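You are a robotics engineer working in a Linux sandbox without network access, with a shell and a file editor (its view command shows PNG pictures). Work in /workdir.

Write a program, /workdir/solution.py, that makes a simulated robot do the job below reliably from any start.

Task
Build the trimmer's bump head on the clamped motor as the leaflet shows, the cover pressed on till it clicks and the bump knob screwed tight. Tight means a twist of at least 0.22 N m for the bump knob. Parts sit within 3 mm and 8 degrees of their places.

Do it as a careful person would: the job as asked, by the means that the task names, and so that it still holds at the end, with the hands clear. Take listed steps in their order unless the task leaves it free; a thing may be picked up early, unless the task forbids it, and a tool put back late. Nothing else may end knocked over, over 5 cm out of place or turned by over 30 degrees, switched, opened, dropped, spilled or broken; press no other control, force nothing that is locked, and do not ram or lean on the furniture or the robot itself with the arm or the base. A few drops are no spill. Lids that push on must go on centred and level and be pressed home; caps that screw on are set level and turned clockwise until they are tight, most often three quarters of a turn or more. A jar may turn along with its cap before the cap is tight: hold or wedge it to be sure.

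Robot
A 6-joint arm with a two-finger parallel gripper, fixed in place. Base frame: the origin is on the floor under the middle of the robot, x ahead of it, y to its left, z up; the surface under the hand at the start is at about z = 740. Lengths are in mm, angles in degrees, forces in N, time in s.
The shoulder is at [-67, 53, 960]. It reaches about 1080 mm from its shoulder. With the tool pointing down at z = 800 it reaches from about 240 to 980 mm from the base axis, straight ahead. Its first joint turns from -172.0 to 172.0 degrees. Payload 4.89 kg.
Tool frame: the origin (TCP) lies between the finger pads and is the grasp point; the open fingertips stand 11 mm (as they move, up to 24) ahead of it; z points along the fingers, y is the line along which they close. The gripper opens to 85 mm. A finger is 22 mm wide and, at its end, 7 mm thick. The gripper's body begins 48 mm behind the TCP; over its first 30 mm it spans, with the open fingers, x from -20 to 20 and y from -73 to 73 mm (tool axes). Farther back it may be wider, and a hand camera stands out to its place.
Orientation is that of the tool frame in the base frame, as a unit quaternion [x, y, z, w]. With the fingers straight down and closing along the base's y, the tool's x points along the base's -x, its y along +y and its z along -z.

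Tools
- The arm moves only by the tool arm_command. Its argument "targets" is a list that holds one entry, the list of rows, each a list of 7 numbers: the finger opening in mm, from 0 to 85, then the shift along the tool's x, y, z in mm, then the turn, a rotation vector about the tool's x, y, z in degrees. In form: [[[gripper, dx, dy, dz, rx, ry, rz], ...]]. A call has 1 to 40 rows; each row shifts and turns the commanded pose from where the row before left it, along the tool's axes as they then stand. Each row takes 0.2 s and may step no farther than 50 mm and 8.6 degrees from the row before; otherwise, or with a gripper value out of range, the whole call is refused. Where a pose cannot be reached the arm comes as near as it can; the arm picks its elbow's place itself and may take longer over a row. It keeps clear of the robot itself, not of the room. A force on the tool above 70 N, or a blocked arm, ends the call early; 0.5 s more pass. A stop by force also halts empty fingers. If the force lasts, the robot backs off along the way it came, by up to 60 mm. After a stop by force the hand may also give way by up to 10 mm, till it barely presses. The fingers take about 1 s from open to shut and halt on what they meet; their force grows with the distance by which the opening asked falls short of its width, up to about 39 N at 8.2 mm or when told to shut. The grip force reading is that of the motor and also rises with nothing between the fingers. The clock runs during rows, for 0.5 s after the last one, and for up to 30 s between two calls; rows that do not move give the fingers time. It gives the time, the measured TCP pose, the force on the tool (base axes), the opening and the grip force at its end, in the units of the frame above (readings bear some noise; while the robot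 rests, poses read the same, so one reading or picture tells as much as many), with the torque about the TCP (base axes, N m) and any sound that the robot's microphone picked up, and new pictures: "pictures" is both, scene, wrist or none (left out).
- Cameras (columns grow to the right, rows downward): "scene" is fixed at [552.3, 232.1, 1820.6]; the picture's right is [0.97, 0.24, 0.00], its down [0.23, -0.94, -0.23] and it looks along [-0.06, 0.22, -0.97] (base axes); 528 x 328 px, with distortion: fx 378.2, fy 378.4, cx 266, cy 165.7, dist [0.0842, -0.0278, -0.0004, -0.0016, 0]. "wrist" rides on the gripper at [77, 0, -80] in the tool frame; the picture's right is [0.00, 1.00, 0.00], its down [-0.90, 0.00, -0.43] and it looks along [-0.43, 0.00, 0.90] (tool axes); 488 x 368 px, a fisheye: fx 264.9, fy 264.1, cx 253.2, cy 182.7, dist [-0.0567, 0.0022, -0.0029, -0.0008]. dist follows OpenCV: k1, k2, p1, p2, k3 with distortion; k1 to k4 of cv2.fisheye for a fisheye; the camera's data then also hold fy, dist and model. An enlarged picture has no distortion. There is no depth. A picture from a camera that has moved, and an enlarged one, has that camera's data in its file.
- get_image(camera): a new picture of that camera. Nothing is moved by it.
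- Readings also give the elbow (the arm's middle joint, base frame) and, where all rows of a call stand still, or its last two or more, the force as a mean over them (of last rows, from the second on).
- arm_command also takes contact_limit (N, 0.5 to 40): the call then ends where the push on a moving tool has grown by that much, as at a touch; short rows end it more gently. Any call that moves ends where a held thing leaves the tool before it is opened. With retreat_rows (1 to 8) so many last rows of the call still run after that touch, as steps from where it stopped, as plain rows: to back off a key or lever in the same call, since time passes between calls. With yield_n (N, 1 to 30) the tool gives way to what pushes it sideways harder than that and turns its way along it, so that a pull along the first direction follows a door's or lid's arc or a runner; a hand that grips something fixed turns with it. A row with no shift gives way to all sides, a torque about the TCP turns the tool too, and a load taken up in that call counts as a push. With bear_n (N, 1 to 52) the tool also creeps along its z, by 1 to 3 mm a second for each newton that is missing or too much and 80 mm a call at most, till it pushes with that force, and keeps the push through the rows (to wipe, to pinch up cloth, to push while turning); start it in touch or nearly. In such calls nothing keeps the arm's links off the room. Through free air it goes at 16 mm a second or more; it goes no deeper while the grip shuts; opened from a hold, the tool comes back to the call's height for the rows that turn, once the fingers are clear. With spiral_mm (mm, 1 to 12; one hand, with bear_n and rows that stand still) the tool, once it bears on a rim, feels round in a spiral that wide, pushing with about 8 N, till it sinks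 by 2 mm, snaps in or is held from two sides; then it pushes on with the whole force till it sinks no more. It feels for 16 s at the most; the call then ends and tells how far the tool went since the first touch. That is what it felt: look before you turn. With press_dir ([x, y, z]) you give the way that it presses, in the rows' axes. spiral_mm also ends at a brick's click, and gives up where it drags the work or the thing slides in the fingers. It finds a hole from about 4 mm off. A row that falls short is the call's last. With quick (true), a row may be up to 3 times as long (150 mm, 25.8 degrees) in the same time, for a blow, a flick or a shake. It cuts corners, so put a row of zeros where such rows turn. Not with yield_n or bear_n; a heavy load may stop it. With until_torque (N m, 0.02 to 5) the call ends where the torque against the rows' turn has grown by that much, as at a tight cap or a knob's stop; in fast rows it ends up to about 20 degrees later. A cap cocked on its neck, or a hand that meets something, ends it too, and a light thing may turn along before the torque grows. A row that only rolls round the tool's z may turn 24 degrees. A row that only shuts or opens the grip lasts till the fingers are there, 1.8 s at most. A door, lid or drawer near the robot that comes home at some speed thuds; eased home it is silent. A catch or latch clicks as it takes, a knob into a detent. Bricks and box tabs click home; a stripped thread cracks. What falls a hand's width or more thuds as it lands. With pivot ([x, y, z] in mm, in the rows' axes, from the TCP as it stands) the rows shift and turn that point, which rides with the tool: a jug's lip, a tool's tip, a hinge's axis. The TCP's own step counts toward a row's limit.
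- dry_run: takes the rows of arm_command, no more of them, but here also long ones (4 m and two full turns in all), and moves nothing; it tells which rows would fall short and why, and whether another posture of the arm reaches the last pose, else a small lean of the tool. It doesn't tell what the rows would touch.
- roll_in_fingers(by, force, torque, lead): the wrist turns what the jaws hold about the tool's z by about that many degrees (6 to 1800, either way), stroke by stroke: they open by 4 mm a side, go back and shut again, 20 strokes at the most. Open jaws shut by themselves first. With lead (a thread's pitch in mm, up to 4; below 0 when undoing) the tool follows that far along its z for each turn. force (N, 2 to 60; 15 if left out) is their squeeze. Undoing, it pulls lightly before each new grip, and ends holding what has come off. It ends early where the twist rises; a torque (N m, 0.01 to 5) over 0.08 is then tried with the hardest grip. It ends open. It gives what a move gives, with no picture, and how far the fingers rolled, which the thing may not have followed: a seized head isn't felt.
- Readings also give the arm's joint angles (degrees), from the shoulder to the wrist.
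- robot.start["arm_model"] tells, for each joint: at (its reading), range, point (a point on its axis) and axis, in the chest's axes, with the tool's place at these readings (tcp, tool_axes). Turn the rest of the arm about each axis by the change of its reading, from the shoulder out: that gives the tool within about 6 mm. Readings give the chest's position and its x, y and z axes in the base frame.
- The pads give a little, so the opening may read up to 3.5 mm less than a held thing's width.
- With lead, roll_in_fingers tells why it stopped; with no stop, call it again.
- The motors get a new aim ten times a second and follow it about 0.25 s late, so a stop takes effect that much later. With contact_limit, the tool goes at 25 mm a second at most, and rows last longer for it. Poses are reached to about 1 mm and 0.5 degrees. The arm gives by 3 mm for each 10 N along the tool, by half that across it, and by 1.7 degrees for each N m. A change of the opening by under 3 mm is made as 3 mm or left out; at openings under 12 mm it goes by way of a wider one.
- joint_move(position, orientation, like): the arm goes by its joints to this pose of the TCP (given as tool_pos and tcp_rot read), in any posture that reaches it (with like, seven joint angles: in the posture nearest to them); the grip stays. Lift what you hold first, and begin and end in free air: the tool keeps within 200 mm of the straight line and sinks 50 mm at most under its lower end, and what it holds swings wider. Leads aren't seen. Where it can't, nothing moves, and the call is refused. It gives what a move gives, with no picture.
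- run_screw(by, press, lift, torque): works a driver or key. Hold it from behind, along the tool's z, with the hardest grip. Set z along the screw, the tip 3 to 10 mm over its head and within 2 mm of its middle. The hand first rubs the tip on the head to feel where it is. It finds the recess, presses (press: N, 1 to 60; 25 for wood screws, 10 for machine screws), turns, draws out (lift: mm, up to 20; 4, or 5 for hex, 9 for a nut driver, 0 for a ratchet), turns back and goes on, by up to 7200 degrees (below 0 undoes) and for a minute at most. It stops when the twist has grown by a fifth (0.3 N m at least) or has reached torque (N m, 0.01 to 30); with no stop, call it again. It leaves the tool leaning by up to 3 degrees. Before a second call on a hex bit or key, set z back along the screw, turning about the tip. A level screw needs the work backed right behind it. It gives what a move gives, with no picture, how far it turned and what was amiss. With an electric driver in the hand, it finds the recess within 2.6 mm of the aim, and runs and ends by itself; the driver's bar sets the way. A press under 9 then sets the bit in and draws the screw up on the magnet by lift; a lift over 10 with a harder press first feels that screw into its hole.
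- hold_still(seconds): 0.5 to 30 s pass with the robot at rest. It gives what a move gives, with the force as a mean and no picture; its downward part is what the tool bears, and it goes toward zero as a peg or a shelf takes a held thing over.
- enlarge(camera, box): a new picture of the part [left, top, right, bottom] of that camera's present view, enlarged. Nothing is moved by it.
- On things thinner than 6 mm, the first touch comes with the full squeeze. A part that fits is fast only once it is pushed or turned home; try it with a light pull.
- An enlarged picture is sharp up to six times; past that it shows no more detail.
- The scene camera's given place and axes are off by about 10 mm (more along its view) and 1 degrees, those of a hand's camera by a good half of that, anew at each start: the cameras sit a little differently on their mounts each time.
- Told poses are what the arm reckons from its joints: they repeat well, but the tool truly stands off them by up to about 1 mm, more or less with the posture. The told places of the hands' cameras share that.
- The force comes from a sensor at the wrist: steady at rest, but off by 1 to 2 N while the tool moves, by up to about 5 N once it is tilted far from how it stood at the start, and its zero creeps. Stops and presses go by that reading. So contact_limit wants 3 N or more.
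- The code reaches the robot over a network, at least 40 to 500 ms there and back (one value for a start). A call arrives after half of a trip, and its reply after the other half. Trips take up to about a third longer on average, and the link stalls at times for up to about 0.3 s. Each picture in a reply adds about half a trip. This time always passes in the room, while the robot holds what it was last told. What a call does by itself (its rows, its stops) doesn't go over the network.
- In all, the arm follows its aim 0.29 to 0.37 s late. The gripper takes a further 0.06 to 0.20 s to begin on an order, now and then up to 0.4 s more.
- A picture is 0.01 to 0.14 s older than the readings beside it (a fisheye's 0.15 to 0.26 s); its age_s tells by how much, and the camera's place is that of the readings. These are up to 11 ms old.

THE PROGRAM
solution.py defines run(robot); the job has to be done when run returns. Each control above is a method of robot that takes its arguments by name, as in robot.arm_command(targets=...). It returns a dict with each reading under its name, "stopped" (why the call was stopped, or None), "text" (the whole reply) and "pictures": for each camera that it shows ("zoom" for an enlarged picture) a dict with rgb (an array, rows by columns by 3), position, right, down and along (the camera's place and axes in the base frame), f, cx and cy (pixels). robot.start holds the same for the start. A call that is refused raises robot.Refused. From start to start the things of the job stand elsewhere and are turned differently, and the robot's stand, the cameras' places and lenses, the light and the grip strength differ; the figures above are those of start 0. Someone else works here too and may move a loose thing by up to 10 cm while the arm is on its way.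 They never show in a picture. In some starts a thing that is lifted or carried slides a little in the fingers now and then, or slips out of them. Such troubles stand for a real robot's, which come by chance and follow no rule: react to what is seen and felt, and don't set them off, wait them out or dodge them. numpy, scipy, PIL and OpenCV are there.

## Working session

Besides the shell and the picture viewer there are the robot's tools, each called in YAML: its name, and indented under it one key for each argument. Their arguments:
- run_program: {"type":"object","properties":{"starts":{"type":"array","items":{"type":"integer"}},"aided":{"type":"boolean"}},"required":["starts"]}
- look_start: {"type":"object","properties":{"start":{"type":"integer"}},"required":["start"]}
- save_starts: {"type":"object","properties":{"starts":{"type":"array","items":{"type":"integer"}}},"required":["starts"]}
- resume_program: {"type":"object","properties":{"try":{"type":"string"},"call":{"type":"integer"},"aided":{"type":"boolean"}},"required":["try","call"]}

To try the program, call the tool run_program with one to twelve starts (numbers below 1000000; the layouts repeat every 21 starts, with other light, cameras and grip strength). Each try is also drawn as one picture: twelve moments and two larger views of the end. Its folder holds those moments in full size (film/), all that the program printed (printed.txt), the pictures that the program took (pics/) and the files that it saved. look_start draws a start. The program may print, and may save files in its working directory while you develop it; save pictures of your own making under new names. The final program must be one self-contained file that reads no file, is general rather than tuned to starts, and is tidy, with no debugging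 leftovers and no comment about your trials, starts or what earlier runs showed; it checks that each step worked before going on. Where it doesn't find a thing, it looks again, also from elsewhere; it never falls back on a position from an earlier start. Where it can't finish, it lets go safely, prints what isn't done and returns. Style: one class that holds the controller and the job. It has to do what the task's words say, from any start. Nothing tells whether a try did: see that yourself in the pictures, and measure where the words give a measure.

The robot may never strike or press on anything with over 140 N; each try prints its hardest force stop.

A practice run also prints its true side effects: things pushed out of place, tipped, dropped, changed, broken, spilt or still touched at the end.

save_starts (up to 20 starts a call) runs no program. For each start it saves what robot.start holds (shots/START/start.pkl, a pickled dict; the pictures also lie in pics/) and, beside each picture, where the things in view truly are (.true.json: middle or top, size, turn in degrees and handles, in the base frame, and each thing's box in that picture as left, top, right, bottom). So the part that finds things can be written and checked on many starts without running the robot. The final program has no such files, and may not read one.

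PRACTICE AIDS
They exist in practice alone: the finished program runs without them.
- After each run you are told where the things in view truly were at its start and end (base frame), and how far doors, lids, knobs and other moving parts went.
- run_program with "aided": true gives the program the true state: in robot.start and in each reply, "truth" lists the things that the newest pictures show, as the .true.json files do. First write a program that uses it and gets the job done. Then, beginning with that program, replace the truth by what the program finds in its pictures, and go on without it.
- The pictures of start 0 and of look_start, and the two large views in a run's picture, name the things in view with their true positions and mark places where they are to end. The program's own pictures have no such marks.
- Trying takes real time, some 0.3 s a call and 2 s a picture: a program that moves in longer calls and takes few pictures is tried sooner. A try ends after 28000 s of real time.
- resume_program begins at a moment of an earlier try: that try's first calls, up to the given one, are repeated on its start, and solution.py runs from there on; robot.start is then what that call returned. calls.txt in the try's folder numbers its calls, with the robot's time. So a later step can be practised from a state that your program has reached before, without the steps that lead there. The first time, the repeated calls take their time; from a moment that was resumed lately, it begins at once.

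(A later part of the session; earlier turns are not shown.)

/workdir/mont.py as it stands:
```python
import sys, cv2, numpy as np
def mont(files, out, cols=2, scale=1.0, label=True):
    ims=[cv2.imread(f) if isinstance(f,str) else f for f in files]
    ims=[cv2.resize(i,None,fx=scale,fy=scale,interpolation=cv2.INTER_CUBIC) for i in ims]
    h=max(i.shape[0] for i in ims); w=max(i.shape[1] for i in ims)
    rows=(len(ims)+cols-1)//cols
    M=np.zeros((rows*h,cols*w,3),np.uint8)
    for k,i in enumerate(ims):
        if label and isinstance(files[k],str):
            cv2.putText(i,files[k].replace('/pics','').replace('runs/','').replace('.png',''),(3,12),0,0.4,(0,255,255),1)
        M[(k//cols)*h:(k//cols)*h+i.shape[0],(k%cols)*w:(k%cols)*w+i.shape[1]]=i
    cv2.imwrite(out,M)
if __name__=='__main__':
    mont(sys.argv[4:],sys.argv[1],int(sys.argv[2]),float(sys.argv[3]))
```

```bash
cd /workdir && ls -la . dev runs && cat dev/core.py
```

```text
.:
total 56
drwxr-xr-x  8 agent agent  4096 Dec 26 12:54 .
drwxr-xr-x 22 root  root   4096 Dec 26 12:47 ..
drwxr-xr-x  2 agent agent  4096 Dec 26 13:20 dev
-rw-r--r--  1 agent agent   782 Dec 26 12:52 mont.py
drwxr-xr-x  2 agent agent  4096 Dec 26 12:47 pics
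drwxr-xr-x  9 agent agent  4096 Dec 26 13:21 runs
drwxr-xr-x 22 agent agent  4096 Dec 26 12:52 shots
-rw-r--r--  1 agent agent 16419 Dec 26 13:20 solution.py
drwxr-xr-x  3 agent agent  4096 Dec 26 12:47 start0
drwxr-xr-x  2 agent agent  4096 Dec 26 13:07 v

dev:
total 92
drwxr-xr-x 2 agent agent  4096 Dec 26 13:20 .
drwxr-xr-x 8 agent agent  4096 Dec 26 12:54 ..
-rw-r--r-- 1 agent agent  3932 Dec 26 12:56 base.py
-rw-r--r-- 1 agent agent 14425 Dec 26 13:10 core.py
-rw-r--r-- 1 agent agent  1058 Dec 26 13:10 dbg.py
-rw-r--r-- 1 agent agent  1061 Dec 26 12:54 e1.py
-rw-r--r-- 1 agent agent  1953 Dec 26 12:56 e2.py
-rw-r--r-- 1 agent agent  1554 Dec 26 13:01 e3.py
-rw-r--r-- 1 agent agent  3892 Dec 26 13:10 e4.py
-rw-r--r-- 1 agent agent  3698 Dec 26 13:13 e5.py
-rw-r--r-- 1 agent agent   936 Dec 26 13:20 e6.py
-rw-r--r-- 1 agent agent  1465 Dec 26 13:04 fit0.py
-rw-r--r-- 1 agent agent   979 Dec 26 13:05 fit1.py
-rw-r--r-- 1 agent agent  1153 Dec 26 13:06 fit2.py
-rw-r--r-- 1 agent agent  3982 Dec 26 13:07 fit3.py
-rw-r--r-- 1 agent agent   860 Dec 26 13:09 fit4.py
-rw-r--r-- 1 agent agent  4941 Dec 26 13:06 mfit.py
-rw-r--r-- 1 agent agent   594 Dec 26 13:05 x1.pkl
-rw-r--r-- 1 agent agent   642 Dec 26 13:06 x2.pkl

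runs:
total 36
drwxr-xr-x 9 agent agent 4096 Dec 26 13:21 .
drwxr-xr-x 8 agent agent 4096 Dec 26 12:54 ..
drwxr-xr-x 4 agent agent 4096 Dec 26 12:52 002_start0
drwxr-xr-x 4 agent agent 4096 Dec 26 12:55 003_start0
drwxr-xr-x 4 agent agent 4096 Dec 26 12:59 004_start0
drwxr-xr-x 4 agent agent 4096 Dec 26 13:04 005_start0
drwxr-xr-x 4 agent agent 4096 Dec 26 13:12 006_start0
drwxr-xr-x 4 agent agent 4096 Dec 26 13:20 007_start0
drwxr-xr-x 4 agent agent 4096 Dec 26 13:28 008_start0
import cv2
import numpy as np
from scipy.optimize import least_squares
from scipy.spatial.transform import Rotation

TABLE = 740.0
FINGER_REACH = ([0, 15, 25, 35, 45, 55, 70, 85], [24.3, 24.3, 24.0, 23.0, 21.8, 20.2, 16.3, 11.0])


class Core:
    def __init__(self, robot):
        self.robot = robot
        self.state = robot.start
        self.opening = 85.0
        self.mount = np.eye(4)
        self.shapes = self.make_shapes()
        if 'wrist' in robot.start.get('pictures', {}):
            self.fisheye = {k: v for k, v in robot.start['pictures']['wrist'].items() if k != 'rgb'}
            self.lens = self.inv(self.tool) @ self.camera_frame(self.fisheye)

    # ---- frames
    @staticmethod
    def frame(pos=(0, 0, 0), turn=(0, 0, 0)):
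        T = np.eye(4)
        T[:3, :3] = Rotation.from_rotvec(np.radians(np.array(turn, float))).as_matrix()
        T[:3, 3] = pos
        return T

    inv = staticmethod(np.linalg.inv)

    @staticmethod
    def apply(T, points):
        return np.asarray(points, float) @ T[:3, :3].T + T[:3, 3]

    @staticmethod
    def turn_of(T):
        return np.degrees(Rotation.from_matrix(T[:3, :3]).as_rotvec())

    @staticmethod
    def wrap(angle, period=360.0):
        return (angle + period / 2) % period - period / 2

    @staticmethod
    def yaw_of(T):
        return np.degrees(np.arctan2(T[1, 0], T[0, 0]))

    @staticmethod
    def heading(T):
        return np.degrees(np.arctan2(-T[0, 1], T[1, 1]))

    @staticmethod
    def bearing(pos):
        return np.degrees(np.arctan2(pos[1], pos[0]))

    def upright(self, pos, heading):
        return self.frame(pos, (0, 0, heading)) @ self.frame(turn=(0, 180, 0))

    @property
    def tool(self):
        T = self.frame(self.state['tool_pos'])
        T[:3, :3] = Rotation.from_quat(self.state['tcp_rot']).as_matrix()
        return T

    @staticmethod
    def reach(gap):
        return float(np.interp(gap, *FINGER_REACH))

    # ---- motion
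    def send(self, rows, **options):
        rows = [[self.opening] + [float(v) for v in row] for row in rows]
        for first in range(0, len(rows), 40):
            self.state = self.robot.arm_command(targets=[rows[first:first + 40]], **options)
            if self.state['stopped']:
                break
        return self.state['stopped']

    def move(self, goal, step=40.0, **options):
        start = self.tool
        ends = [self.bearing(T[:3, 3]) for T in (start, goal)]
        spin = (self.wrap(self.heading(goal) - ends[1]) - self.wrap(self.heading(start) - ends[0])
                + self.wrap(ends[1] - ends[0]))
        lean = self.turn_of(self.inv(self.frame(turn=(0, 0, spin)) @ start) @ goal)
        shift = goal[:3, 3] - start[:3, 3]
        count = int(max(np.linalg.norm(shift) / step, (abs(spin) + np.linalg.norm(lean)) / 8.4)) + 1
        path = []
        for share in np.linspace(0, 1, count + 1):
            T = self.frame(turn=(0, 0, share * spin)) @ start @ self.frame(turn=share * lean)
            T[:3, 3] = start[:3, 3] + share * shift
            path.append(T)
        steps = [self.inv(a) @ b for a, b in zip(path, path[1:])]
        return self.send([[*s[:3, 3], *self.turn_of(s)] for s in steps], **options)

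    def shift(self, offset, step=40.0, **options):
        return self.move(self.frame(offset) @ self.tool, step, **options)

    def settle(self, goal, tolerance=0.25):
        for attempt in range(7):
            self.move(self.frame((0, 0, 1.2 * (attempt % 2))) @ goal)
            off = (self.tool - goal)[:2, 3]
            if np.hypot(*off) < tolerance + 0.03 * attempt:
                break

    def jaws(self, opening):
        self.opening = float(opening)
        self.send([[0] * 6])
        return self.state['finger_gap']

    def rest(self, seconds=0.5):
        self.state = self.robot.hold_still(seconds=seconds)
        return np.array(self.state['contact_force'])

    # ---- pictures
    @staticmethod
    def camera_frame(picture):
        T = np.eye(4)
        axes = np.array([picture['right'], picture['down'], picture['along']]).T
        T[:3, :3] = Rotation.from_matrix(axes).as_matrix()
        T[:3, 3] = picture['position']
        return T

    def make_view(self, picture, on_hand):
        image = cv2.GaussianBlur(np.asarray(picture['rgb'], np.float32), (0, 0), 0.7)
        return dict(image=image, told=self.camera_frame(picture), on_hand=on_hand, f=picture['f'],
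                    centre=np.array([picture['cx'], picture['cy']]), tool=self.tool, gap=self.state['finger_gap'])

    def camera(self, view):
        return view['told'] @ self.mount if view['on_hand'] else view['told']

    def project(self, view, points, camera=None):
        q = self.apply(self.inv(self.camera(view) if camera is None else camera), points)
        return view['centre'] + view['f'] * q[..., :2] / np.maximum(q[..., 2:], 1.0)

    def close_up(self, point, radius):
        lens = self.fisheye
        q = self.apply(self.inv(self.tool @ self.lens @ self.mount), point)
        angle = np.arctan2(np.hypot(*q[:2]), q[2])
        pixel = (lens['cx'], lens['cy']) + lens['f'] * angle * (1 + lens['dist'][0] * angle ** 2) * q[:2] / (np.hypot(*q[:2]) + 1e-9)
        half = np.clip(lens['f'] * np.arctan(radius / np.linalg.norm(q)), 40, 180)
        pixel = np.clip(pixel, half, np.array([488, 368]) - half)
        box = [int(round(v)) for v in (*(pixel - half), *(pixel + half))]
        return self.make_view(self.robot.enlarge(camera='wrist', box=box)['pictures']['zoom'], True)

    def look_pose(self, point, heading, distance, lean=0.0):
        T = self.upright((0, 0, 0), heading) @ self.frame(turn=(0, lean, 0))
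        T[:3, 3] = np.asarray(point) - self.apply(T @ self.lens, (0, 0, distance))
        return T

    # ---- shapes
    @staticmethod
    def arc(radius, z, count, start=0.0, stop=360.0):
        t = np.radians(start + (stop - start) * (np.arange(count) + 0.5) / count)
        return np.c_[radius * np.cos(t), radius * np.sin(t), 0 * t + z, -np.sin(t), np.cos(t), 0 * t]

    @staticmethod
    def line(a, b, count):
        a, b = np.array(a, float), np.array(b, float)
        share = (np.arange(count)[:, None] + 1) / (count + 1)
        return np.c_[a + share * (b - a), np.tile((b - a) / np.linalg.norm(b - a), (count, 1))]

    @staticmethod
    def mirrored(*edges):
        edges = np.vstack(edges)
        return np.vstack([edges * np.tile((x, y, 1), 2) for x in (1, -1) for y in (1, -1)])

    def make_shapes(self):
        arc, line, mirrored = self.arc, self.line, self.mirrored

        def rectangle(x, y, z, count):
            return mirrored(line((0, y, z), (x, y, z), count), line((x, 0, z), (x, y, z), count))

        def shape(top, other=(), limbs=(), tubes=(), boxes=(), period=0):
            return dict(top=np.vstack(top), edges=np.vstack([*top, *other]), limbs=limbs, tubes=tubes, boxes=boxes, period=period)

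        return dict(
            motor=shape([rectangle(69.7, 49.6, 4.1, 18)],
                        [rectangle(7, 5.25, 57.2, 3), arc(4.97, 95.1, 20), arc(3.96, 115.3, 24), arc(2.96, 117, 20)],
                        limbs=[(4.97, 60, 94, 14), (3.92, 97, 114, 8)],
                        tubes=[(-1, 37, 0, 43), (-1, 30, 0, 49), (-1, 4.97, 0, 95.1), (-1, 3.92, 0, 115.3), (-1, 2.96, 0, 117)],
                        boxes=[(-7, 7, -5.25, 5.25, 0, 57.2), (-14, 14, 0, 150, 12, 42)], period=180),
            housing=shape([mirrored(arc(47.5, 36, 16, 19, 90), arc(44, 36, 16, 19, 90),
                                    line((43.6, 6.2, 36), (47, 6.2, 36), 3), line((47, 6.2, 36), (47, 13, 36), 4)),
                           arc(12.5, 9, 28), rectangle(7.45, 5.7, 9, 4)],
                          [arc(47.5, 0, 48), mirrored(line((47, 6.2, 12), (47, 6.2, 36), 6), line((43.6, 6.2, 12), (43.6, 6.2, 36), 6))],
                          tubes=[(-1, 47.5, 0, 3), (-1, 12.5, 0, 9), (44, 47.5, 0, 36)], period=180),
            eyelet=shape([mirrored(line((6, 0, 16.5), (6, 8.5, 16.5), 7), line((2.5, 8.5, 16.5), (6, 8.5, 16.5), 4),
                                   line((2.5, 5.4, 16.5), (2.5, 8.5, 16.5), 3), line((0, 5.4, 16.5), (2.5, 5.4, 16.5), 2))],
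                         [mirrored(line((6, 8.5, 0), (6, 8.5, 16.5), 8), line((2.5, 8.5, 0), (2.5, 8.5, 16.5), 8),
                                   line((6, 0, 0), (6, 8.5, 0), 3), line((2.5, 8.5, 0), (6, 8.5, 0), 3))],
                         boxes=[(-6, -2.5, -8.5, 8.5, 0, 16.5), (2.5, 6, -8.5, 8.5, 0, 16.5), (-3, 3, -5.4, 5.4, 0, 16.5)], period=180),
            spring=shape([arc(9.6, 21.5, 40), arc(8, 21.5, 40)], [arc(9.6, 0.8, 40)], limbs=[(9.6, 1, 21, 12)], tubes=[(8, 9.6, 0, 21.5)]),
            collar=shape([arc(12, 8, 48), arc(5.5, 8, 32)], [arc(12, 0, 48), arc(5.5, 0, 32)], tubes=[(5.5, 12, 0, 8)]),
            spool=shape([arc(38, 21.8, 72), arc(19, 45.3, 48), arc(5.5, 46, 24)], [arc(38, 0, 72)], limbs=[(19, 22, 45, 10)],
                        tubes=[(5.5, 38, 0, 21.8), (5.5, 19, 0, 45.3)]),
            cover=shape([arc(52.6, 6.6, 72), arc(24, 19, 48), arc(20.4, 19, 48)], [arc(52.6, 0.4, 72), arc(24, 8.2, 48)],
                        tubes=[(20.4, 52.6, 0, 6.6), (20.4, 24, 0, 19)]),
            knob=shape([arc(20, 21, 72)], [arc(22.3, 0, 48)], tubes=[(-1, 20, 0, 21), (-1, 22.3, 0, 15)]),
        )

    @staticmethod
    def hidden(shape, points, eye):
        rays = eye - points
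        rays /= np.linalg.norm(rays, axis=1, keepdims=True)
        along = np.r_[np.arange(0.6, 10, 0.8), np.arange(10, 120, 1.6)]
        x, y, z = np.moveaxis(points[:, None] + rays[:, None] * along[:, None], 2, 0)
        r, skin = np.hypot(x, y), 0.12
        hit = np.zeros(r.shape, bool)
        for r0, r1, z0, z1 in shape['tubes']:
            hit |= (r > r0 + skin) & (r < r1 - skin) & (z > z0 + skin) & (z < z1 - skin)
        for x0, x1, y0, y1, z0, z1 in shape['boxes']:
            hit |= (x > x0 + skin) & (x < x1 - skin) & (y > y0 + skin) & (y < y1 - skin) & (z > z0 + skin) & (z < z1 - skin)
        return hit.any(axis=1)

    def fingers(self, gap):
        tip, inner = self.reach(gap), gap / 2
        boxes = [(-12, 12, inner, inner + 8.5, tip - 40, tip + 0.5), (-14, 14, inner + 2, inner + 35, -60, tip - 30)]
        return dict(tubes=(), boxes=boxes + [(a, b, -d, -c, e, f) for a, b, c, d, e, f in boxes])

    def seen_edges(self, view, kind, pose, others=()):
        shape, eye = self.shapes[kind], self.camera(view)[:3, 3]
        x, y, _ = self.apply(self.inv(pose), eye)
        edges = [shape['edges']]
        for radius, low, high, count in shape['limbs']:
            for side in (-1, 1):
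                angle = np.arctan2(y, x) + side * np.arccos(min(1.0, radius / (np.hypot(x, y) + 1e-9)))
                foot = radius * np.cos(angle), radius * np.sin(angle)
                edges.append(self.line((*foot, low), (*foot, high), count))
        edges = np.vstack(edges)
        points = self.apply(pose, edges[:, :3])
        pixels = self.project(view, points)
        edges = edges[((pixels > 4) & (pixels < np.array(view['image'].shape[1::-1]) - 5)).all(axis=1)]
        blockers = [(shape, pose)] + [(self.shapes[name], T) for name, T in others]
        if view['on_hand']:
            blockers.append((self.fingers(view['gap']), view['tool']))
        for body, T in blockers:
            into = self.inv(T)
            edges = edges[~self.hidden(body, self.apply(into @ pose, edges[:, :3]), self.apply(into, eye))]
        return edges

    def match_edges(self, view, edges, pose, span):
        pixels = self.project(view, self.apply(pose, edges[:, :3]))
        tangent = self.project(view, self.apply(pose, edges[:, :3] + 0.1 * edges[:, 3:])) - pixels
        tangent /= np.linalg.norm(tangent, axis=1, keepdims=True) + 1e-9
        normal = np.c_[-tangent[:, 1], tangent[:, 0]]
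        across = np.arange(-span - 2, span + 2.01, 0.5)
        profile = 0
        for along in (-3, -1.5, 0, 1.5, 3):
            grid = ((pixels + along * tangent)[:, None] + across[:, None] * normal[:, None]).astype(np.float32)
            profile = profile + cv2.remap(view['image'], grid, None, cv2.INTER_LINEAR, borderMode=cv2.BORDER_REPLICATE) / 5
        slope = np.linalg.norm(profile[:, 4:] - profile[:, :-4], axis=2) / 2
        left, middle, right, across = slope[:, :-2], slope[:, 1:-1], slope[:, 2:], across[3:-3]
        merit = np.sqrt(middle) * (middle >= left) * (middle > right) * np.exp(-(across / span) ** 2)
        best = np.arange(len(merit)), merit.argmax(axis=1)
        a, b, c = left[best], middle[best], right[best]
        offset = across[best[1]] + 0.25 * np.clip((a - c) / np.minimum(a - 2 * b + c, -1e-6), -2, 2)
        weight = np.clip((b - 1) / 6, 0, 1) * (merit[best] > 0)
        return pixels + offset[:, None] * normal, normal, weight

    def fit(self, views, kind, pose, spread, spans=(8, 5, 3, 2), others=(), mount_spread=(0,) * 6):
        sigma = np.array([*spread, *mount_spread], float)
        free, mount = sigma > 0, self.mount
        values = np.zeros(free.sum())

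        def unpack(values):
            v = np.zeros(12)
            v[free] = values
            return pose @ self.frame(v[:3], v[3:6]), mount @ self.frame(v[6:9], v[9:])

        def misses(values):
            T, self.mount = unpack(values)
            return np.concatenate([((self.project(view, self.apply(T, edges[:, :3])) - found) * normal).sum(axis=1)
                                   for view, edges, found, normal, _ in matches])

        for span in spans:
            T, self.mount = unpack(values)
            seen = [(view, self.seen_edges(view, kind, T, others)) for view in views]
            matches = [(view, edges, *self.match_edges(view, edges, T, span)) for view, edges in seen if len(edges)]
            if not matches:
                return pose, 0.0
            weight = np.concatenate([m[4] for m in matches])
            scale = max(0.5, span / 5)
            for _ in range(4):
                miss = misses(values)
                slopes = np.array([misses(values + 0.01 * e) - miss for e in np.eye(len(values))]).T / 0.01
                w = weight / (scale ** 2 + miss ** 2) / 4
                prior = 1 / sigma[free] ** 2
                values = values - np.linalg.solve(slopes.T * w @ slopes + np.diag(prior), slopes.T @ (w * miss) + prior * values)
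        quality = np.mean((weight > 0.1) * (np.abs(misses(values)) < 1.3))
        return unpack(values)[0], float(quality)
```

```bash
cd /workdir && cat dev/dbg.py dev/e4.py dev/e5.py dev/e6.py
```

```text
import pickle, os
class Dev(Core):
    n = 0
    def log(self, *a):
        s = self.state
        print('%6.1f' % s['time_s'], *a, '| pos', s['tool_pos'], 'F', s['contact_force'], 'T', s['torque'], 'gap', s['finger_gap'], s['finger_force'], {k: v for k, v in s.items() if 'sound' in k or 'hear' in k}, s['stopped'] or '')
    def show(self, view, kind, pose, others=(), tag=''):
        im = (255 * (view['image'][..., ::-1] / 255) ** 0.75).astype(np.uint8).copy()
        e = self.seen_edges(view, kind, pose, others)
        for p in self.project(view, self.apply(pose, e[:, :3])):
            cv2.circle(im, tuple(int(v * 16) for v in p), 12, (0, 255, 0), -1, cv2.LINE_AA, 4)
        self.n += 1
        cv2.imwrite('fit_%03d_%s_%s.jpg' % (self.n, kind, tag), im)
        pickle.dump(dict(view=dict(view, image=view['image'].round().astype(np.uint8)), kind=kind, pose=pose, mount=self.mount, others=others), open('fit_%03d_%s_%s.pkl' % (self.n, kind, tag), 'wb'))
    def fmt(self, T):
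        return np.round(T[:3, 3], 2), np.round(self.turn_of(T), 2)

def run(robot):
    b = Dev(robot)
    F = b.frame
    b.mount = F((0.12, 4.3, 1.13), (0.442, -0.149, 0.251))
    M = F((654.7, 442.2, 739.6), (0, 0, -45.1))
    T = {}
    for t in robot.start['truth']: T.setdefault(t['name'].split()[-1], []).append(F((*t['centre'][:2], 739.6), (0, 0, t['yaw'])))
    def locate(kind, P, heading, rad, h):
        p = P[:3, 3] + [0, 0, h]
        L = b.look_pose(p, heading, 175)
        b.move(F((0, 0, 925 - b.tool[2, 3])) @ b.tool)
        b.move(F((0, 0, 925 - L[2, 3])) @ L); b.move(L)
        v = b.close_up(p, rad)
        P2, q = b.fit([v], kind, P, (3, 3, 0, 0, 0, 3 if b.shapes[kind]['period'] else 0), spans=(12, 8, 5, 3, 2))
        b.show(v, kind, P2, tag='table'); print(kind, 'at', b.fmt(P2), q)
        return P2
    def pick(kind, P, G, wide, rad, h):
        b.jaws(wide)
        b.move(F((0, 0, 45)) @ G); b.settle(F((0, 0, 25)) @ G); b.shift((0, 0, G[2, 3] - b.tool[2, 3]), step=5, contact_limit=6); b.log('down')
        b.jaws(0); b.log('shut')
        H = b.inv(b.tool) @ P
        b.shift((0, 0, 30), step=10); b.log('lift')
        v = b.close_up(b.apply(b.tool @ H, (0, 0, h)), rad)
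        P2, q = b.fit([v], kind, b.tool @ H, (1, 1, 0.5, 1, 1, 2 if b.shapes[kind]['period'] else 0))
        b.show(v, kind, P2, tag='hand'); print(kind, 'in hand moved', b.fmt(b.inv(b.tool @ H) @ P2), q)
        H = b.inv(b.tool) @ P2
        b.shift((0, 0, 930 - b.tool[2, 3]))
        return H
    def lower(H, depth, step=2.0, limit=8):
        s = b.shift((0, 0, -depth), step=step, contact_limit=limit); b.log('lowered', b.fmt(b.inv(M) @ b.tool @ H))
        return s
    # housing
    P = locate('housing', T['housing'][0], 101, 58, 20)
    G = P @ b.upright((0, 45.1, 36 - 13 + 24.3), 0)
    H = pick('housing', P, G, 20, 58, 20)
    for k in (0, 180):
        goal = M @ F((0, 0, 122), (0, 0, k)) @ b.inv(H)
        if abs(b.wrap(b.heading(goal) - 34)) < 90: break
    b.move(F((0, 0, 930 - goal[2, 3])) @ goal); b.settle(goal); b.log('over')
    v = b.close_up(b.apply(b.tool @ H, (0, 0, 20)), 58); b.show(v, 'housing', b.tool @ H)
    lower(H, 80)
    print(b.state['text'])
    b.rest(); b.log('rest')
    b.shift((0, 0, -3), step=0.5, contact_limit=12); b.log('push', b.fmt(b.inv(M) @ b.tool @ H))
    robot.get_image(camera='wrist')
    P = b.tool @ H
    b.jaws(14); b.log('open'); b.shift((0, 0, 60), step=10); b.log('up')
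    b.jaws(60)
    b.move(b.look_pose(P[:3, 3] + [0, 0, 20], 45, 210))
    v = b.close_up(P[:3, 3] + [0, 0, 20], 58)
    P, q = b.fit([v], 'housing', P, (1, 1, 2, 1, 1, 3), others=[('motor', M)]); b.show(v, 'housing', P, [('motor', M)], 'seated'); print('housing seated', b.fmt(b.inv(M) @ P), q)
    HP = P
    for i, side in enumerate((1, -1)):
        E = T['eyelet'][i]
        hd = 45 + b.wrap(b.yaw_of(E) + 90 - 45, 180)
        P = locate('eyelet', E, hd, 16, 8)
        G = b.upright(P[:3, 3] + [0, 0, 7 + 24.3], 45 + b.wrap(b.yaw_of(P) + 90 - 45, 180))
        H = pick('eyelet', P, G, 24, 16, 8)
        for k in (0, 180):
            goal = HP @ F((side * 45.3, 0, 40), (0, 0, k)) @ b.inv(H)
            if abs(b.wrap(b.heading(goal) - 34)) < 90: break
        b.move(F((0, 0, 930 - goal[2, 3])) @ goal); b.settle(goal); b.log('over')
        v = b.close_up(b.apply(b.tool @ H, (0, 0, 4)), 20); b.show(v, 'eyelet', b.tool @ H)
        lower(H, 32, 1.5, 6)
        print(b.state['text'])
        b.close_up(b.apply(b.tool @ H, (0, 0, 8)), 50)
        b.shift((0, 0, -3), step=0.5, contact_limit=12); b.log('push', b.fmt(b.inv(M) @ b.tool @ H))
        b.jaws(17); b.log('open'); b.shift((0, 0, 60), step=10); b.log('up')
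    b.jaws(60)
    b.move(b.look_pose(HP[:3, 3] + [0, 0, 20], 45, 210))
    b.close_up(HP[:3, 3] + [0, 0, 20], 58)
    b.state = robot.get_image(camera='scene'); print(b.state['truth'])
    pickle.dump(dict(HP=HP, M=M, lens=b.lens, fisheye=b.fisheye), open('state.pkl', 'wb'))

def run(robot):
    b = Dev(robot)
    F = b.frame
    b.mount = F((0.12, 4.3, 1.13), (0.442, -0.149, 0.251))
    st = pickle.load(open('/workdir/runs/006_start0/state.pkl', 'rb')); b.lens = st['lens']; b.fisheye = st['fisheye']; b.opening = 60.
    M = F((654.7, 442.2, 739.6), (0, 0, -45.1))
    T = {}
    for t in robot.start['truth']: T.setdefault(t['name'].split()[-1], []).append(F((*t['centre'][:2], 739.6), (0, 0, t['yaw'])))
    def locate(kind, P, heading, rad, h):
        p = P[:3, 3] + [0, 0, h]
        L = b.look_pose(p, heading, 175)
        b.move(F((0, 0, 925 - b.tool[2, 3])) @ b.tool)
        b.move(F((0, 0, 925 - L[2, 3])) @ L); b.move(L)
        v = b.close_up(p, rad)
        P2, q = b.fit([v], kind, P, (3, 3, 0, 0, 0, 3 if b.shapes[kind]['period'] else 0), spans=(12, 8, 5, 3, 2))
        b.show(v, kind, P2, tag='table'); print(kind, 'at', b.fmt(P2), q)
        return P2
    def pick(kind, P, G, wide, rad, h):
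        b.jaws(wide)
        b.move(F((0, 0, 45)) @ G); b.settle(F((0, 0, 25)) @ G); b.shift((0, 0, G[2, 3] - b.tool[2, 3]), step=5, contact_limit=6); b.log('down')
        b.jaws(0); b.log('shut')
        H = b.inv(b.tool) @ P
        b.shift((0, 0, 30), step=10); b.log('lift')
        v = b.close_up(b.apply(b.tool @ H, (0, 0, h)), rad)
        P2, q = b.fit([v], kind, b.tool @ H, (1, 1, 0.5, 1, 1, 2 if b.shapes[kind]['period'] else 0))
        b.show(v, kind, P2, tag='hand'); print(kind, 'in hand moved', b.fmt(b.inv(b.tool @ H) @ P2), q)
        H = b.inv(b.tool) @ P2
        b.shift((0, 0, 930 - b.tool[2, 3]))
        return H
    def lower(H, depth, step=2.0, limit=8):
        s = b.shift((0, 0, -depth), step=step, contact_limit=limit); b.log('lowered', b.fmt(b.inv(M) @ b.tool @ H))
        return s

    for kind, rad, h, tipz, width, wide, top, depth in (('spring', 18, 11, 8, 19, 32, 122, 70), ('collar', 18, 4, 1.5, 24, 36, 122, 50), ('spool', 48, 25, 27, 38, 52, 122, 70), ('cover', 60, 10, 9.5, 48, 62, 122, 50), ('knob', 32, 12, 4, 45, 58, 122, 30)):
        E = T[kind][0]
        P = locate(kind, E, 40, rad, h)
        G = b.upright(P[:3, 3] + [0, 0, tipz + b.reach(width)], 40)
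        H = pick(kind, P, G, wide, rad, h)
        goal = b.upright((0, 0, 0), 45 + (90 if kind in ('spring', 'collar') else 0) * 0)
        goal[:3, 3] = b.apply(M, (0, 0, top)) - b.apply(goal, H[:3, 3])
        b.move(F((0, 0, 935 - goal[2, 3])) @ goal); b.settle(goal); b.log('over')
        v = b.close_up(b.apply(b.tool @ H, (0, 0, h)), rad + 8); b.show(v, kind, b.tool @ H)
        lower(H, depth, 2.0, 6)
        b.close_up(b.apply(b.tool @ H, (0, 0, h)), 60)
        if kind == 'knob': break
        if kind == 'cover':
            for i in range(8):
                b.shift((0, 0, -1.5), step=0.5); b.log('push', b.fmt(b.inv(M) @ b.tool @ H)); 
                extra = [l for l in b.state['text'].split('\n') if not l.startswith(('time', 'tool', 'tcp', 'contact', 'torque', 'finger', 'joint', 'elbow', 'chest'))]
                print(extra, list(b.state.keys()) if extra else '')
                if extra or b.state['contact_force'][2] > 38: break
            b.shift((0, 0, 0.3 * b.state['contact_force'][2]), step=2); b.log('unload')
        else:
            b.shift((0, 0, -3), step=0.5, contact_limit=12); b.log('push', b.fmt(b.inv(M) @ b.tool @ H))
        b.jaws(width + 8); b.log('open'); b.shift((0, 0, 60), step=10); b.log('up')
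        b.jaws(60)
        b.move(b.look_pose(M[:3, 3] + [0, 0, 90], 45, 200))
        b.close_up(M[:3, 3] + [0, 0, 90], 58)
        print([t for t in robot.get_image(camera='wrist')['truth'] if kind in t['name']])
    pickle.dump(dict(H=H, M=M, lens=b.lens, fisheye=b.fisheye), open('state.pkl', 'wb'))

def run(robot):
    b = Dev(robot)
    F = b.frame
    b.mount = F((0.12, 4.3, 1.13), (0.442, -0.149, 0.251))
    st = pickle.load(open('/workdir/runs/006_start0/state.pkl', 'rb')); b.lens = st['lens']; b.fisheye = st['fisheye']; b.opening = 0.
    b.rest(); b.log('rest')
    def extra():
        print([l for l in b.state['text'].split('\n') if not l.startswith(('time', 'tool', 'tcp', 'contact', 'torque', 'finger', 'joint ang', 'elbow', 'chest'))])
    b.send([[0]*6]*4, bear_n=5); b.log('bear'); extra()
    for i in range(5):
        b.send([[0, 0, 0, 0, 0, 10]] * 3, bear_n=5, until_torque=0.3); b.log('turn', round(b.heading(b.tool))); extra()
    for i in range(4):
        b.state = robot.roll_in_fingers(by=720, force=20, torque=0.3, lead=1.25); b.log('roll', round(b.heading(b.tool))); extra()
        print([t for t in robot.get_image(camera='wrist')['truth'] if 'knob' in t['name']])
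        if b.state['stopped']: break
```

```bash
cd /workdir && ls shots/0 shots/0/pics start0/pics runs/008_start0 runs/008_start0/pics | head -80; cat shots/0/pics/*scene*.true.json | head -120; cat runs/008_start0/printed.txt
```

```text
runs/008_start0:
calls.txt
film
film.png
pics
printed.txt
solution.py

runs/008_start0/pics:
266_zoom.json
266_zoom.png
277_wrist.json
277_wrist.png
280_wrist.json
280_wrist.png
283_wrist.json
283_wrist.png

shots/0:
pics
start.pkl

shots/0/pics:
000_scene.json
000_scene.png
000_scene.true.json
000_wrist.json
000_wrist.png
000_wrist.true.json

start0/pics:
000_scene.json
000_scene.png
000_wrist.json
000_wrist.png
{"time_s": 0.0, "things": [{"name": "spool housing", "centre": [518.0, 340.0, 758.0], "size": [94.0, 96.0, 36.0], "yaw": 101.0, "tilt": 0, "foot_top_z": [740.0, 776.0], "box": [248, 188, 284, 224]}, {"name": "line eyelet", "centre": [601.0, 570.0, 748.0], "size": [12.0, 17.0, 17.0], "yaw": -22.0, "tilt": 0, "foot_top_z": [740.0, 757.0], "box": [309, 133, 316, 142]}, {"name": "line eyelet", "centre": [600.0, 731.0, 748.0], "size": [12.0, 17.0, 17.0], "yaw": -60.0, "tilt": 0, "foot_top_z": [740.0, 757.0], "box": [320, 83, 328, 90]}, {"name": "coil spring", "centre": [512.0, 564.0, 751.0], "size": [19.0, 20.0, 22.0], "yaw": -55.0, "tilt": 0, "foot_top_z": [740.0, 762.0], "box": [280, 127, 286, 135]}, {"name": "thrust collar", "centre": [557.0, 581.0, 744.0], "size": [23.0, 23.0, 8.0], "yaw": 113.0, "tilt": 0, "foot_top_z": [740.0, 748.0], "box": [295, 127, 303, 135]}, {"name": "wound spool", "centre": [889.0, 241.0, 763.0], "size": [73.0, 73.0, 46.0], "yaw": 128.0, "tilt": 0, "foot_top_z": [740.0, 786.0], "box": [376, 263, 409, 294]}, {"name": "housing cover", "centre": [468.0, 658.0, 749.0], "size": [104.0, 104.0, 19.0], "yaw":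 -74.0, "tilt": 0, "foot_top_z": [740.0, 759.0], "box": [258, 83, 293, 117]}, {"name": "bump knob", "centre": [718.0, 309.0, 753.0], "size": [45.0, 45.0, 25.0], "yaw": 120.0, "tilt": 0, "foot_top_z": [740.0, 765.0], "box": [324, 227, 343, 244]}]} 367.9 rest | pos [654.7, 442.6, 874.2] F [0.1, 0.8, 0.3] T [-0.08, 0.03, 0.01] gap 46.8 38.1 {} 
 369.7 bear | pos [654.7, 442.6, 874.2] F [-1.2, 3.5, 4.3] T [-0.18, 0.05, -0.01] gap 46.8 38.7 {} 
['mean force: [-0.81, 2.89, 3.59]', "joints allow a turn about the tool's z of: [190.0, -150.0]"]
 371.2 turn 15 | pos [654.8, 442.3, 874.1] F [-1.3, -0.8, 5.7] T [0.02, 0.09, 0.04] gap 46.8 38.7 {} 
["joints allow a turn about the tool's z of: [160.0, -180.0]"]
 372.8 turn -15 | pos [654.8, 441.8, 874.1] F [-1.0, -0.5, 4.3] T [0.06, 0.07, 0.05] gap 46.8 38.4 {} 
["joints allow a turn about the tool's z of: [130.0, -210.0]"]
 374.4 turn -45 | pos [654.6, 441.5, 874.0] F [-0.7, 0.2, 5.2] T [-0.06, 0.11, 0.03] gap 46.8 38.3 {} 
["joints allow a turn about the tool's z of: [100.0, -240.0]"]
 376.0 turn -75 | pos [654.4, 441.3, 873.9] F [-4.3, -2.2, 4.7] T [-0.22, 0.11, 0.04] gap 46.8 38.6 {} 
["joints allow a turn about the tool's z of: [70.0, -270.0]"]
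 377.5 turn -105 | pos [654.0, 441.5, 873.5] F [-3.4, -0.6, 3.6] T [-0.11, 0.24, 0.03] gap 46.8 38.3 {} 
["joints allow a turn about the tool's z of: [40.0, -300.0]"]
 432.1 roll -104 | pos [654.4, 442.3, 872.1] F [-0.2, 0.1, 0.0] T [-0.03, -0.02, -0.01] gap 69.6 0.1 {} 
['mean force: [-0.26, 0.07, -0.19]', 'strokes: 5']
[{'name': 'bump knob', 'centre': [654.0, 442.0, 858.0], 'size': [45.0, 45.0, 25.0], 'yaw': -23.0, 'tilt': 0, 'foot_top_z': [845.0, 870.0]}]
 489.5 roll -104 | pos [654.2, 441.9, 870.7] F [-0.5, 0.4, 0.4] T [-0.07, -0.07, 0.0] gap 69.6 0.1 {} 
['mean force: [-0.3, 0.42, 0.49]', 'strokes: 5']
[{'name': 'bump knob', 'centre': [654.0, 442.0, 855.0], 'size': [45.0, 45.0, 25.0], 'yaw': -22.0, 'tilt': 0, 'foot_top_z': [843.0, 868.0]}]
 551.5 roll 28 | pos [654.2, 442.4, 869.8] F [0.3, 0.6, -0.2] T [-0.09, 0.06, -0.01] gap 68.5 0.1 {} the twist at the wrist rose to the torque asked for
['mean force: [0.4, 0.26, -0.26]', 'strokes: 6', 'stopped: the twist at the wrist rose to the torque asked for']
[{'name': 'bump knob', 'centre': [654.0, 442.0, 853.0], 'size': [45.0, 45.0, 25.0], 'yaw': 118.0, 'tilt': 0, 'foot_top_z': [841.0, 866.0]}]
```

View /workdir/start0/pics/000_scene.png

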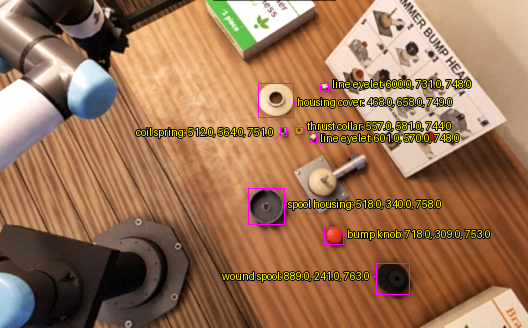

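```bash
cd /workdir && python3 mont.py v/all_a.png 3 1.2 $(for i in 0 1 2 3 4 5 6 7 8; do echo shots/$i/pics/000_scene.png; done) && python3 mont.py v/all_b.png 3 1.2 $(for i in 9 10 11 12 13 14 15 16 17 18 19; do echo shots/$i/pics/000_scene.png; done) && python3 - <<'E'
import pickle,json,numpy as np
for i in range(20):
    s=pickle.load(open(f'shots/{i}/start.pkl','rb'))
    sc=s['pictures']['scene']
    t=json.load(open(f'shots/{i}/pics/000_scene.true.json'))['things']
    print(i,s['tool_pos'],s['tcp_rot'],np.round(sc['position']),np.round(sc['along'],2),round(sc['f']),sc['rgb'].shape,len(t), s['joint angles'])
print(s.keys()); print({k:v for k,v in sc.items() if k!='rgb'}); print(s['arm_model'])
E
```

```text
0 [136.2, 533.9, 1042.7] [0.0, 1.0, 0.0, 0.0] [ 552.  232. 1821.] [-0.06  0.22 -0.97] 378 (328, 528, 3) 8 [67.5, 5.8, 0.0, 98.7, 104.5, 90.0, 67.5]
1 [482.8, 154.4, 1104.7] [0.0, 1.0, 0.0, 0.0] [ 597.  213. 1793.] [-0.06  0.29 -0.96] 369 (328, 528, 3) 8 [2.7, -8.3, 0.0, 103.2, 95.0, 90.0, 2.7]
2 [123.4, 608.4, 1031.2] [0.0, 1.0, 0.0, 0.0] [ 496.  427. 1849.] [ 0.03  0.12 -0.99] 418 (328, 528, 3) 8 [71.4, 15.9, 0.0, 88.2, 104.1, 90.0, 71.4]
3 [557.6, 56.4, 1041.4] [0.0, 1.0, 0.0, 0.0] [ 477.  185. 1818.] [ 0.11  0.31 -0.95] 372 (328, 528, 3) 8 [-9.1, 0.5, 0.0, 104.4, 105.0, 90.0, -9.1]
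4 [119.1, 560.4, 1032.3] [0.0, 1.0, 0.0, 0.0] [ 139.  390. 1823.] [ 0.46 -0.04 -0.89] 434 (328, 528, 3) 8 [70.2, 9.4, 0.0, 96.1, 105.5, 90.0, 70.2]
5 [217.2, 534.6, 1127.9] [0.0, 1.0, 0.0, 0.0] [ 425.  216. 1725.] [ 0.16  0.31 -0.94] 394 (328, 528, 3) 8 [59.7, 6.6, 0.0, 85.2, 91.8, 90.0, 59.7]
6 [195.5, -597.7, 1056.8] [0.001, 1.0, 0.001, 0.0] [ 247. -421. 1780.] [ 0.27  0.   -0.96] 434 (328, 528, 3) 8 [-89.9, 15.4, 0.0, 85.0, 100.3, 90.0, -89.8]
7 [380.0, 311.7, 1060.9] [0.0, 1.0, 0.0, 0.001] [ 402.  450. 1766.] [ 0.3   0.01 -0.96] 383 (328, 528, 3) 8 [26.8, -7.9, 0.0, 109.4, 101.6, 90.0, 26.8]
8 [576.6, -57.4, 1102.7] [0.0, 1.0, 0.0, 0.0] [ 431.  263. 1874.] [ 0.17  0.27 -0.95] 434 (328, 528, 3) 8 [-21.3, 1.6, 0.0, 94.2, 95.9, 90.0, -21.3]
9 [541.3, 145.5, 1051.2] [0.0, 1.0, 0.001, 0.0] [ 214.  382. 1774.] [ 0.3   0.02 -0.95] 294 (328, 528, 3) 8 [1.3, 0.4, 0.0, 103.1, 103.6, 89.9, 1.3]
10 [541.4, 86.9, 1089.8] [-0.002, 1.0, 0.0, 0.0] [ 285.  335. 1784.] [ 0.2   0.08 -0.98] 335 (328, 528, 3) 8 [-5.7, -2.4, 0.0, 100.1, 97.7, 90.0, -5.9]
11 [211.9, 500.0, 1090.3] [-0.002, 1.0, 0.0, 0.001] [ 453.  320. 1788.] [ 0.09  0.19 -0.98] 358 (328, 528, 3) 8 [58.3, 2.2, 0.0, 95.4, 97.7, 90.1, 58.1]
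12 [146.2, 560.2, 1071.6] [0.0, 1.0, 0.0, 0.0] [ 302.  223. 1792.] [ 0.06  0.31 -0.95] 335 (328, 528, 3) 8 [67.6, 8.7, 0.0, 91.1, 99.7, 90.0, 67.5]
13 [423.3, 353.7, 1129.1] [0.0, 1.0, 0.0, 0.0] [ 409.  335. 1835.] [ 0.11  0.1  -0.99] 334 (328, 528, 3) 8 [28.9, -0.4, 0.0, 92.4, 92.0, 90.0, 28.9]
14 [539.0, -153.8, 1136.7] [-0.002, 1.0, -0.002, 0.002] [ 543. -107. 1779.] [ 0.1   0.45 -0.89] 424 (328, 528, 3) 8 [-33.2, -1.1, 0.0, 92.1, 91.2, 90.0, -33.4]
15 [526.3, 366.5, 1052.8] [-0.001, 1.0, 0.0, 0.0] [ 458.  298. 1752.] [ 0.08  0.27 -0.96] 372 (328, 528, 3) 8 [25.0, 12.8, 0.0, 89.0, 101.7, 90.0, 25.0]
16 [257.0, 504.7, 1067.1] [0.0, 1.0, 0.0, 0.0] [ 354.  369. 1763.] [ 0.26  0.13 -0.96] 392 (328, 528, 3) 8 [54.3, 5.4, 0.0, 95.5, 100.9, 90.0, 54.4]
17 [202.4, 522.8, 1136.0] [0.0, 1.0, 0.0, 0.0] [ 615. -165. 1517.] [-0.09  0.74 -0.66] 434 (328, 528, 3) 8 [60.5, 4.5, 0.0, 86.4, 90.8, 90.0, 60.5]
18 [388.3, 281.9, 1121.3] [0.001, 1.0, 0.0, -0.001] [ 265.  363. 1803.] [ 0.35  0.17 -0.92] 434 (328, 528, 3) 8 [22.5, -10.9, 0.0, 102.9, 92.0, 89.9, 22.7]
19 [527.3, 166.7, 1127.3] [0.0, 1.0, 0.0, 0.0] [ 586.  173. 1784.] [-0.03  0.35 -0.93] 364 (328, 528, 3) 8 [4.0, -1.9, 0.0, 94.1, 92.2, 90.0, 4.0]
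dict_keys(['stopped', 'text', 'time_s', 'tool_pos', 'tcp_rot', 'contact_force', 'torque', 'finger_gap', 'finger_force', 'joint angles', 'elbow', 'chest position', 'chest axes', 'pictures', 'arm_model'])
{'position': array([ 585.9,  172.8, 1784.2]), 'right': array([0.9964, 0.0845, 0.    ]), 'down': array([ 0.0789, -0.9313, -0.3557]), 'along': array([-0.03  ,  0.3544, -0.9346]), 'f': 364.3, 'cx': 266.0, 'cy': 165.7, 'fy': 364.6, 'dist': array([ 0.0842, -0.0278, -0.0004, -0.0016,  0.    ]), 'model': 'radial', 'age_s': 0.051}
{'at': [3.97, -1.87, 0.0, 94.13, 92.23, 89.97, 4.0], 'range': [[-170.0, 170.0], [-95.0, 112.0], [0.0, 0.0], [2.0, 164.0], [-66.0, 273.0], [-170.0, 170.0], [-175.0, 175.0]], 'point': [[60.0, 0.0, 0.0], [50.4, 137.7, 0.0], [50.4, 137.7, 0.0], [45.7, 6.0, 424.8], [436.4, 33.1, 409.3], [427.6, 159.8, 409.3], [527.3, 166.8, 309.3]], 'axis': [[0.0, 0.0, 1.0], [-0.0692, 0.9976, 0.0], [0.0, 0.0, 0.0], [-0.0692, 0.9976, 0.0], [0.0692, -0.9976, 0.0], [-0.9976, -0.0692, 0.0005], [-0.0005, 0.0004, -1.0]], 'slides': [False, False, False, False, False, False, False], 'tcp': [527.3, 166.9, 167.3], 'tool_axes': [[-1.0, 0.0005, 0.0005], [0.0005, 1.0, 0.0004], [-0.0005, 0.0004, -1.0]]}
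```

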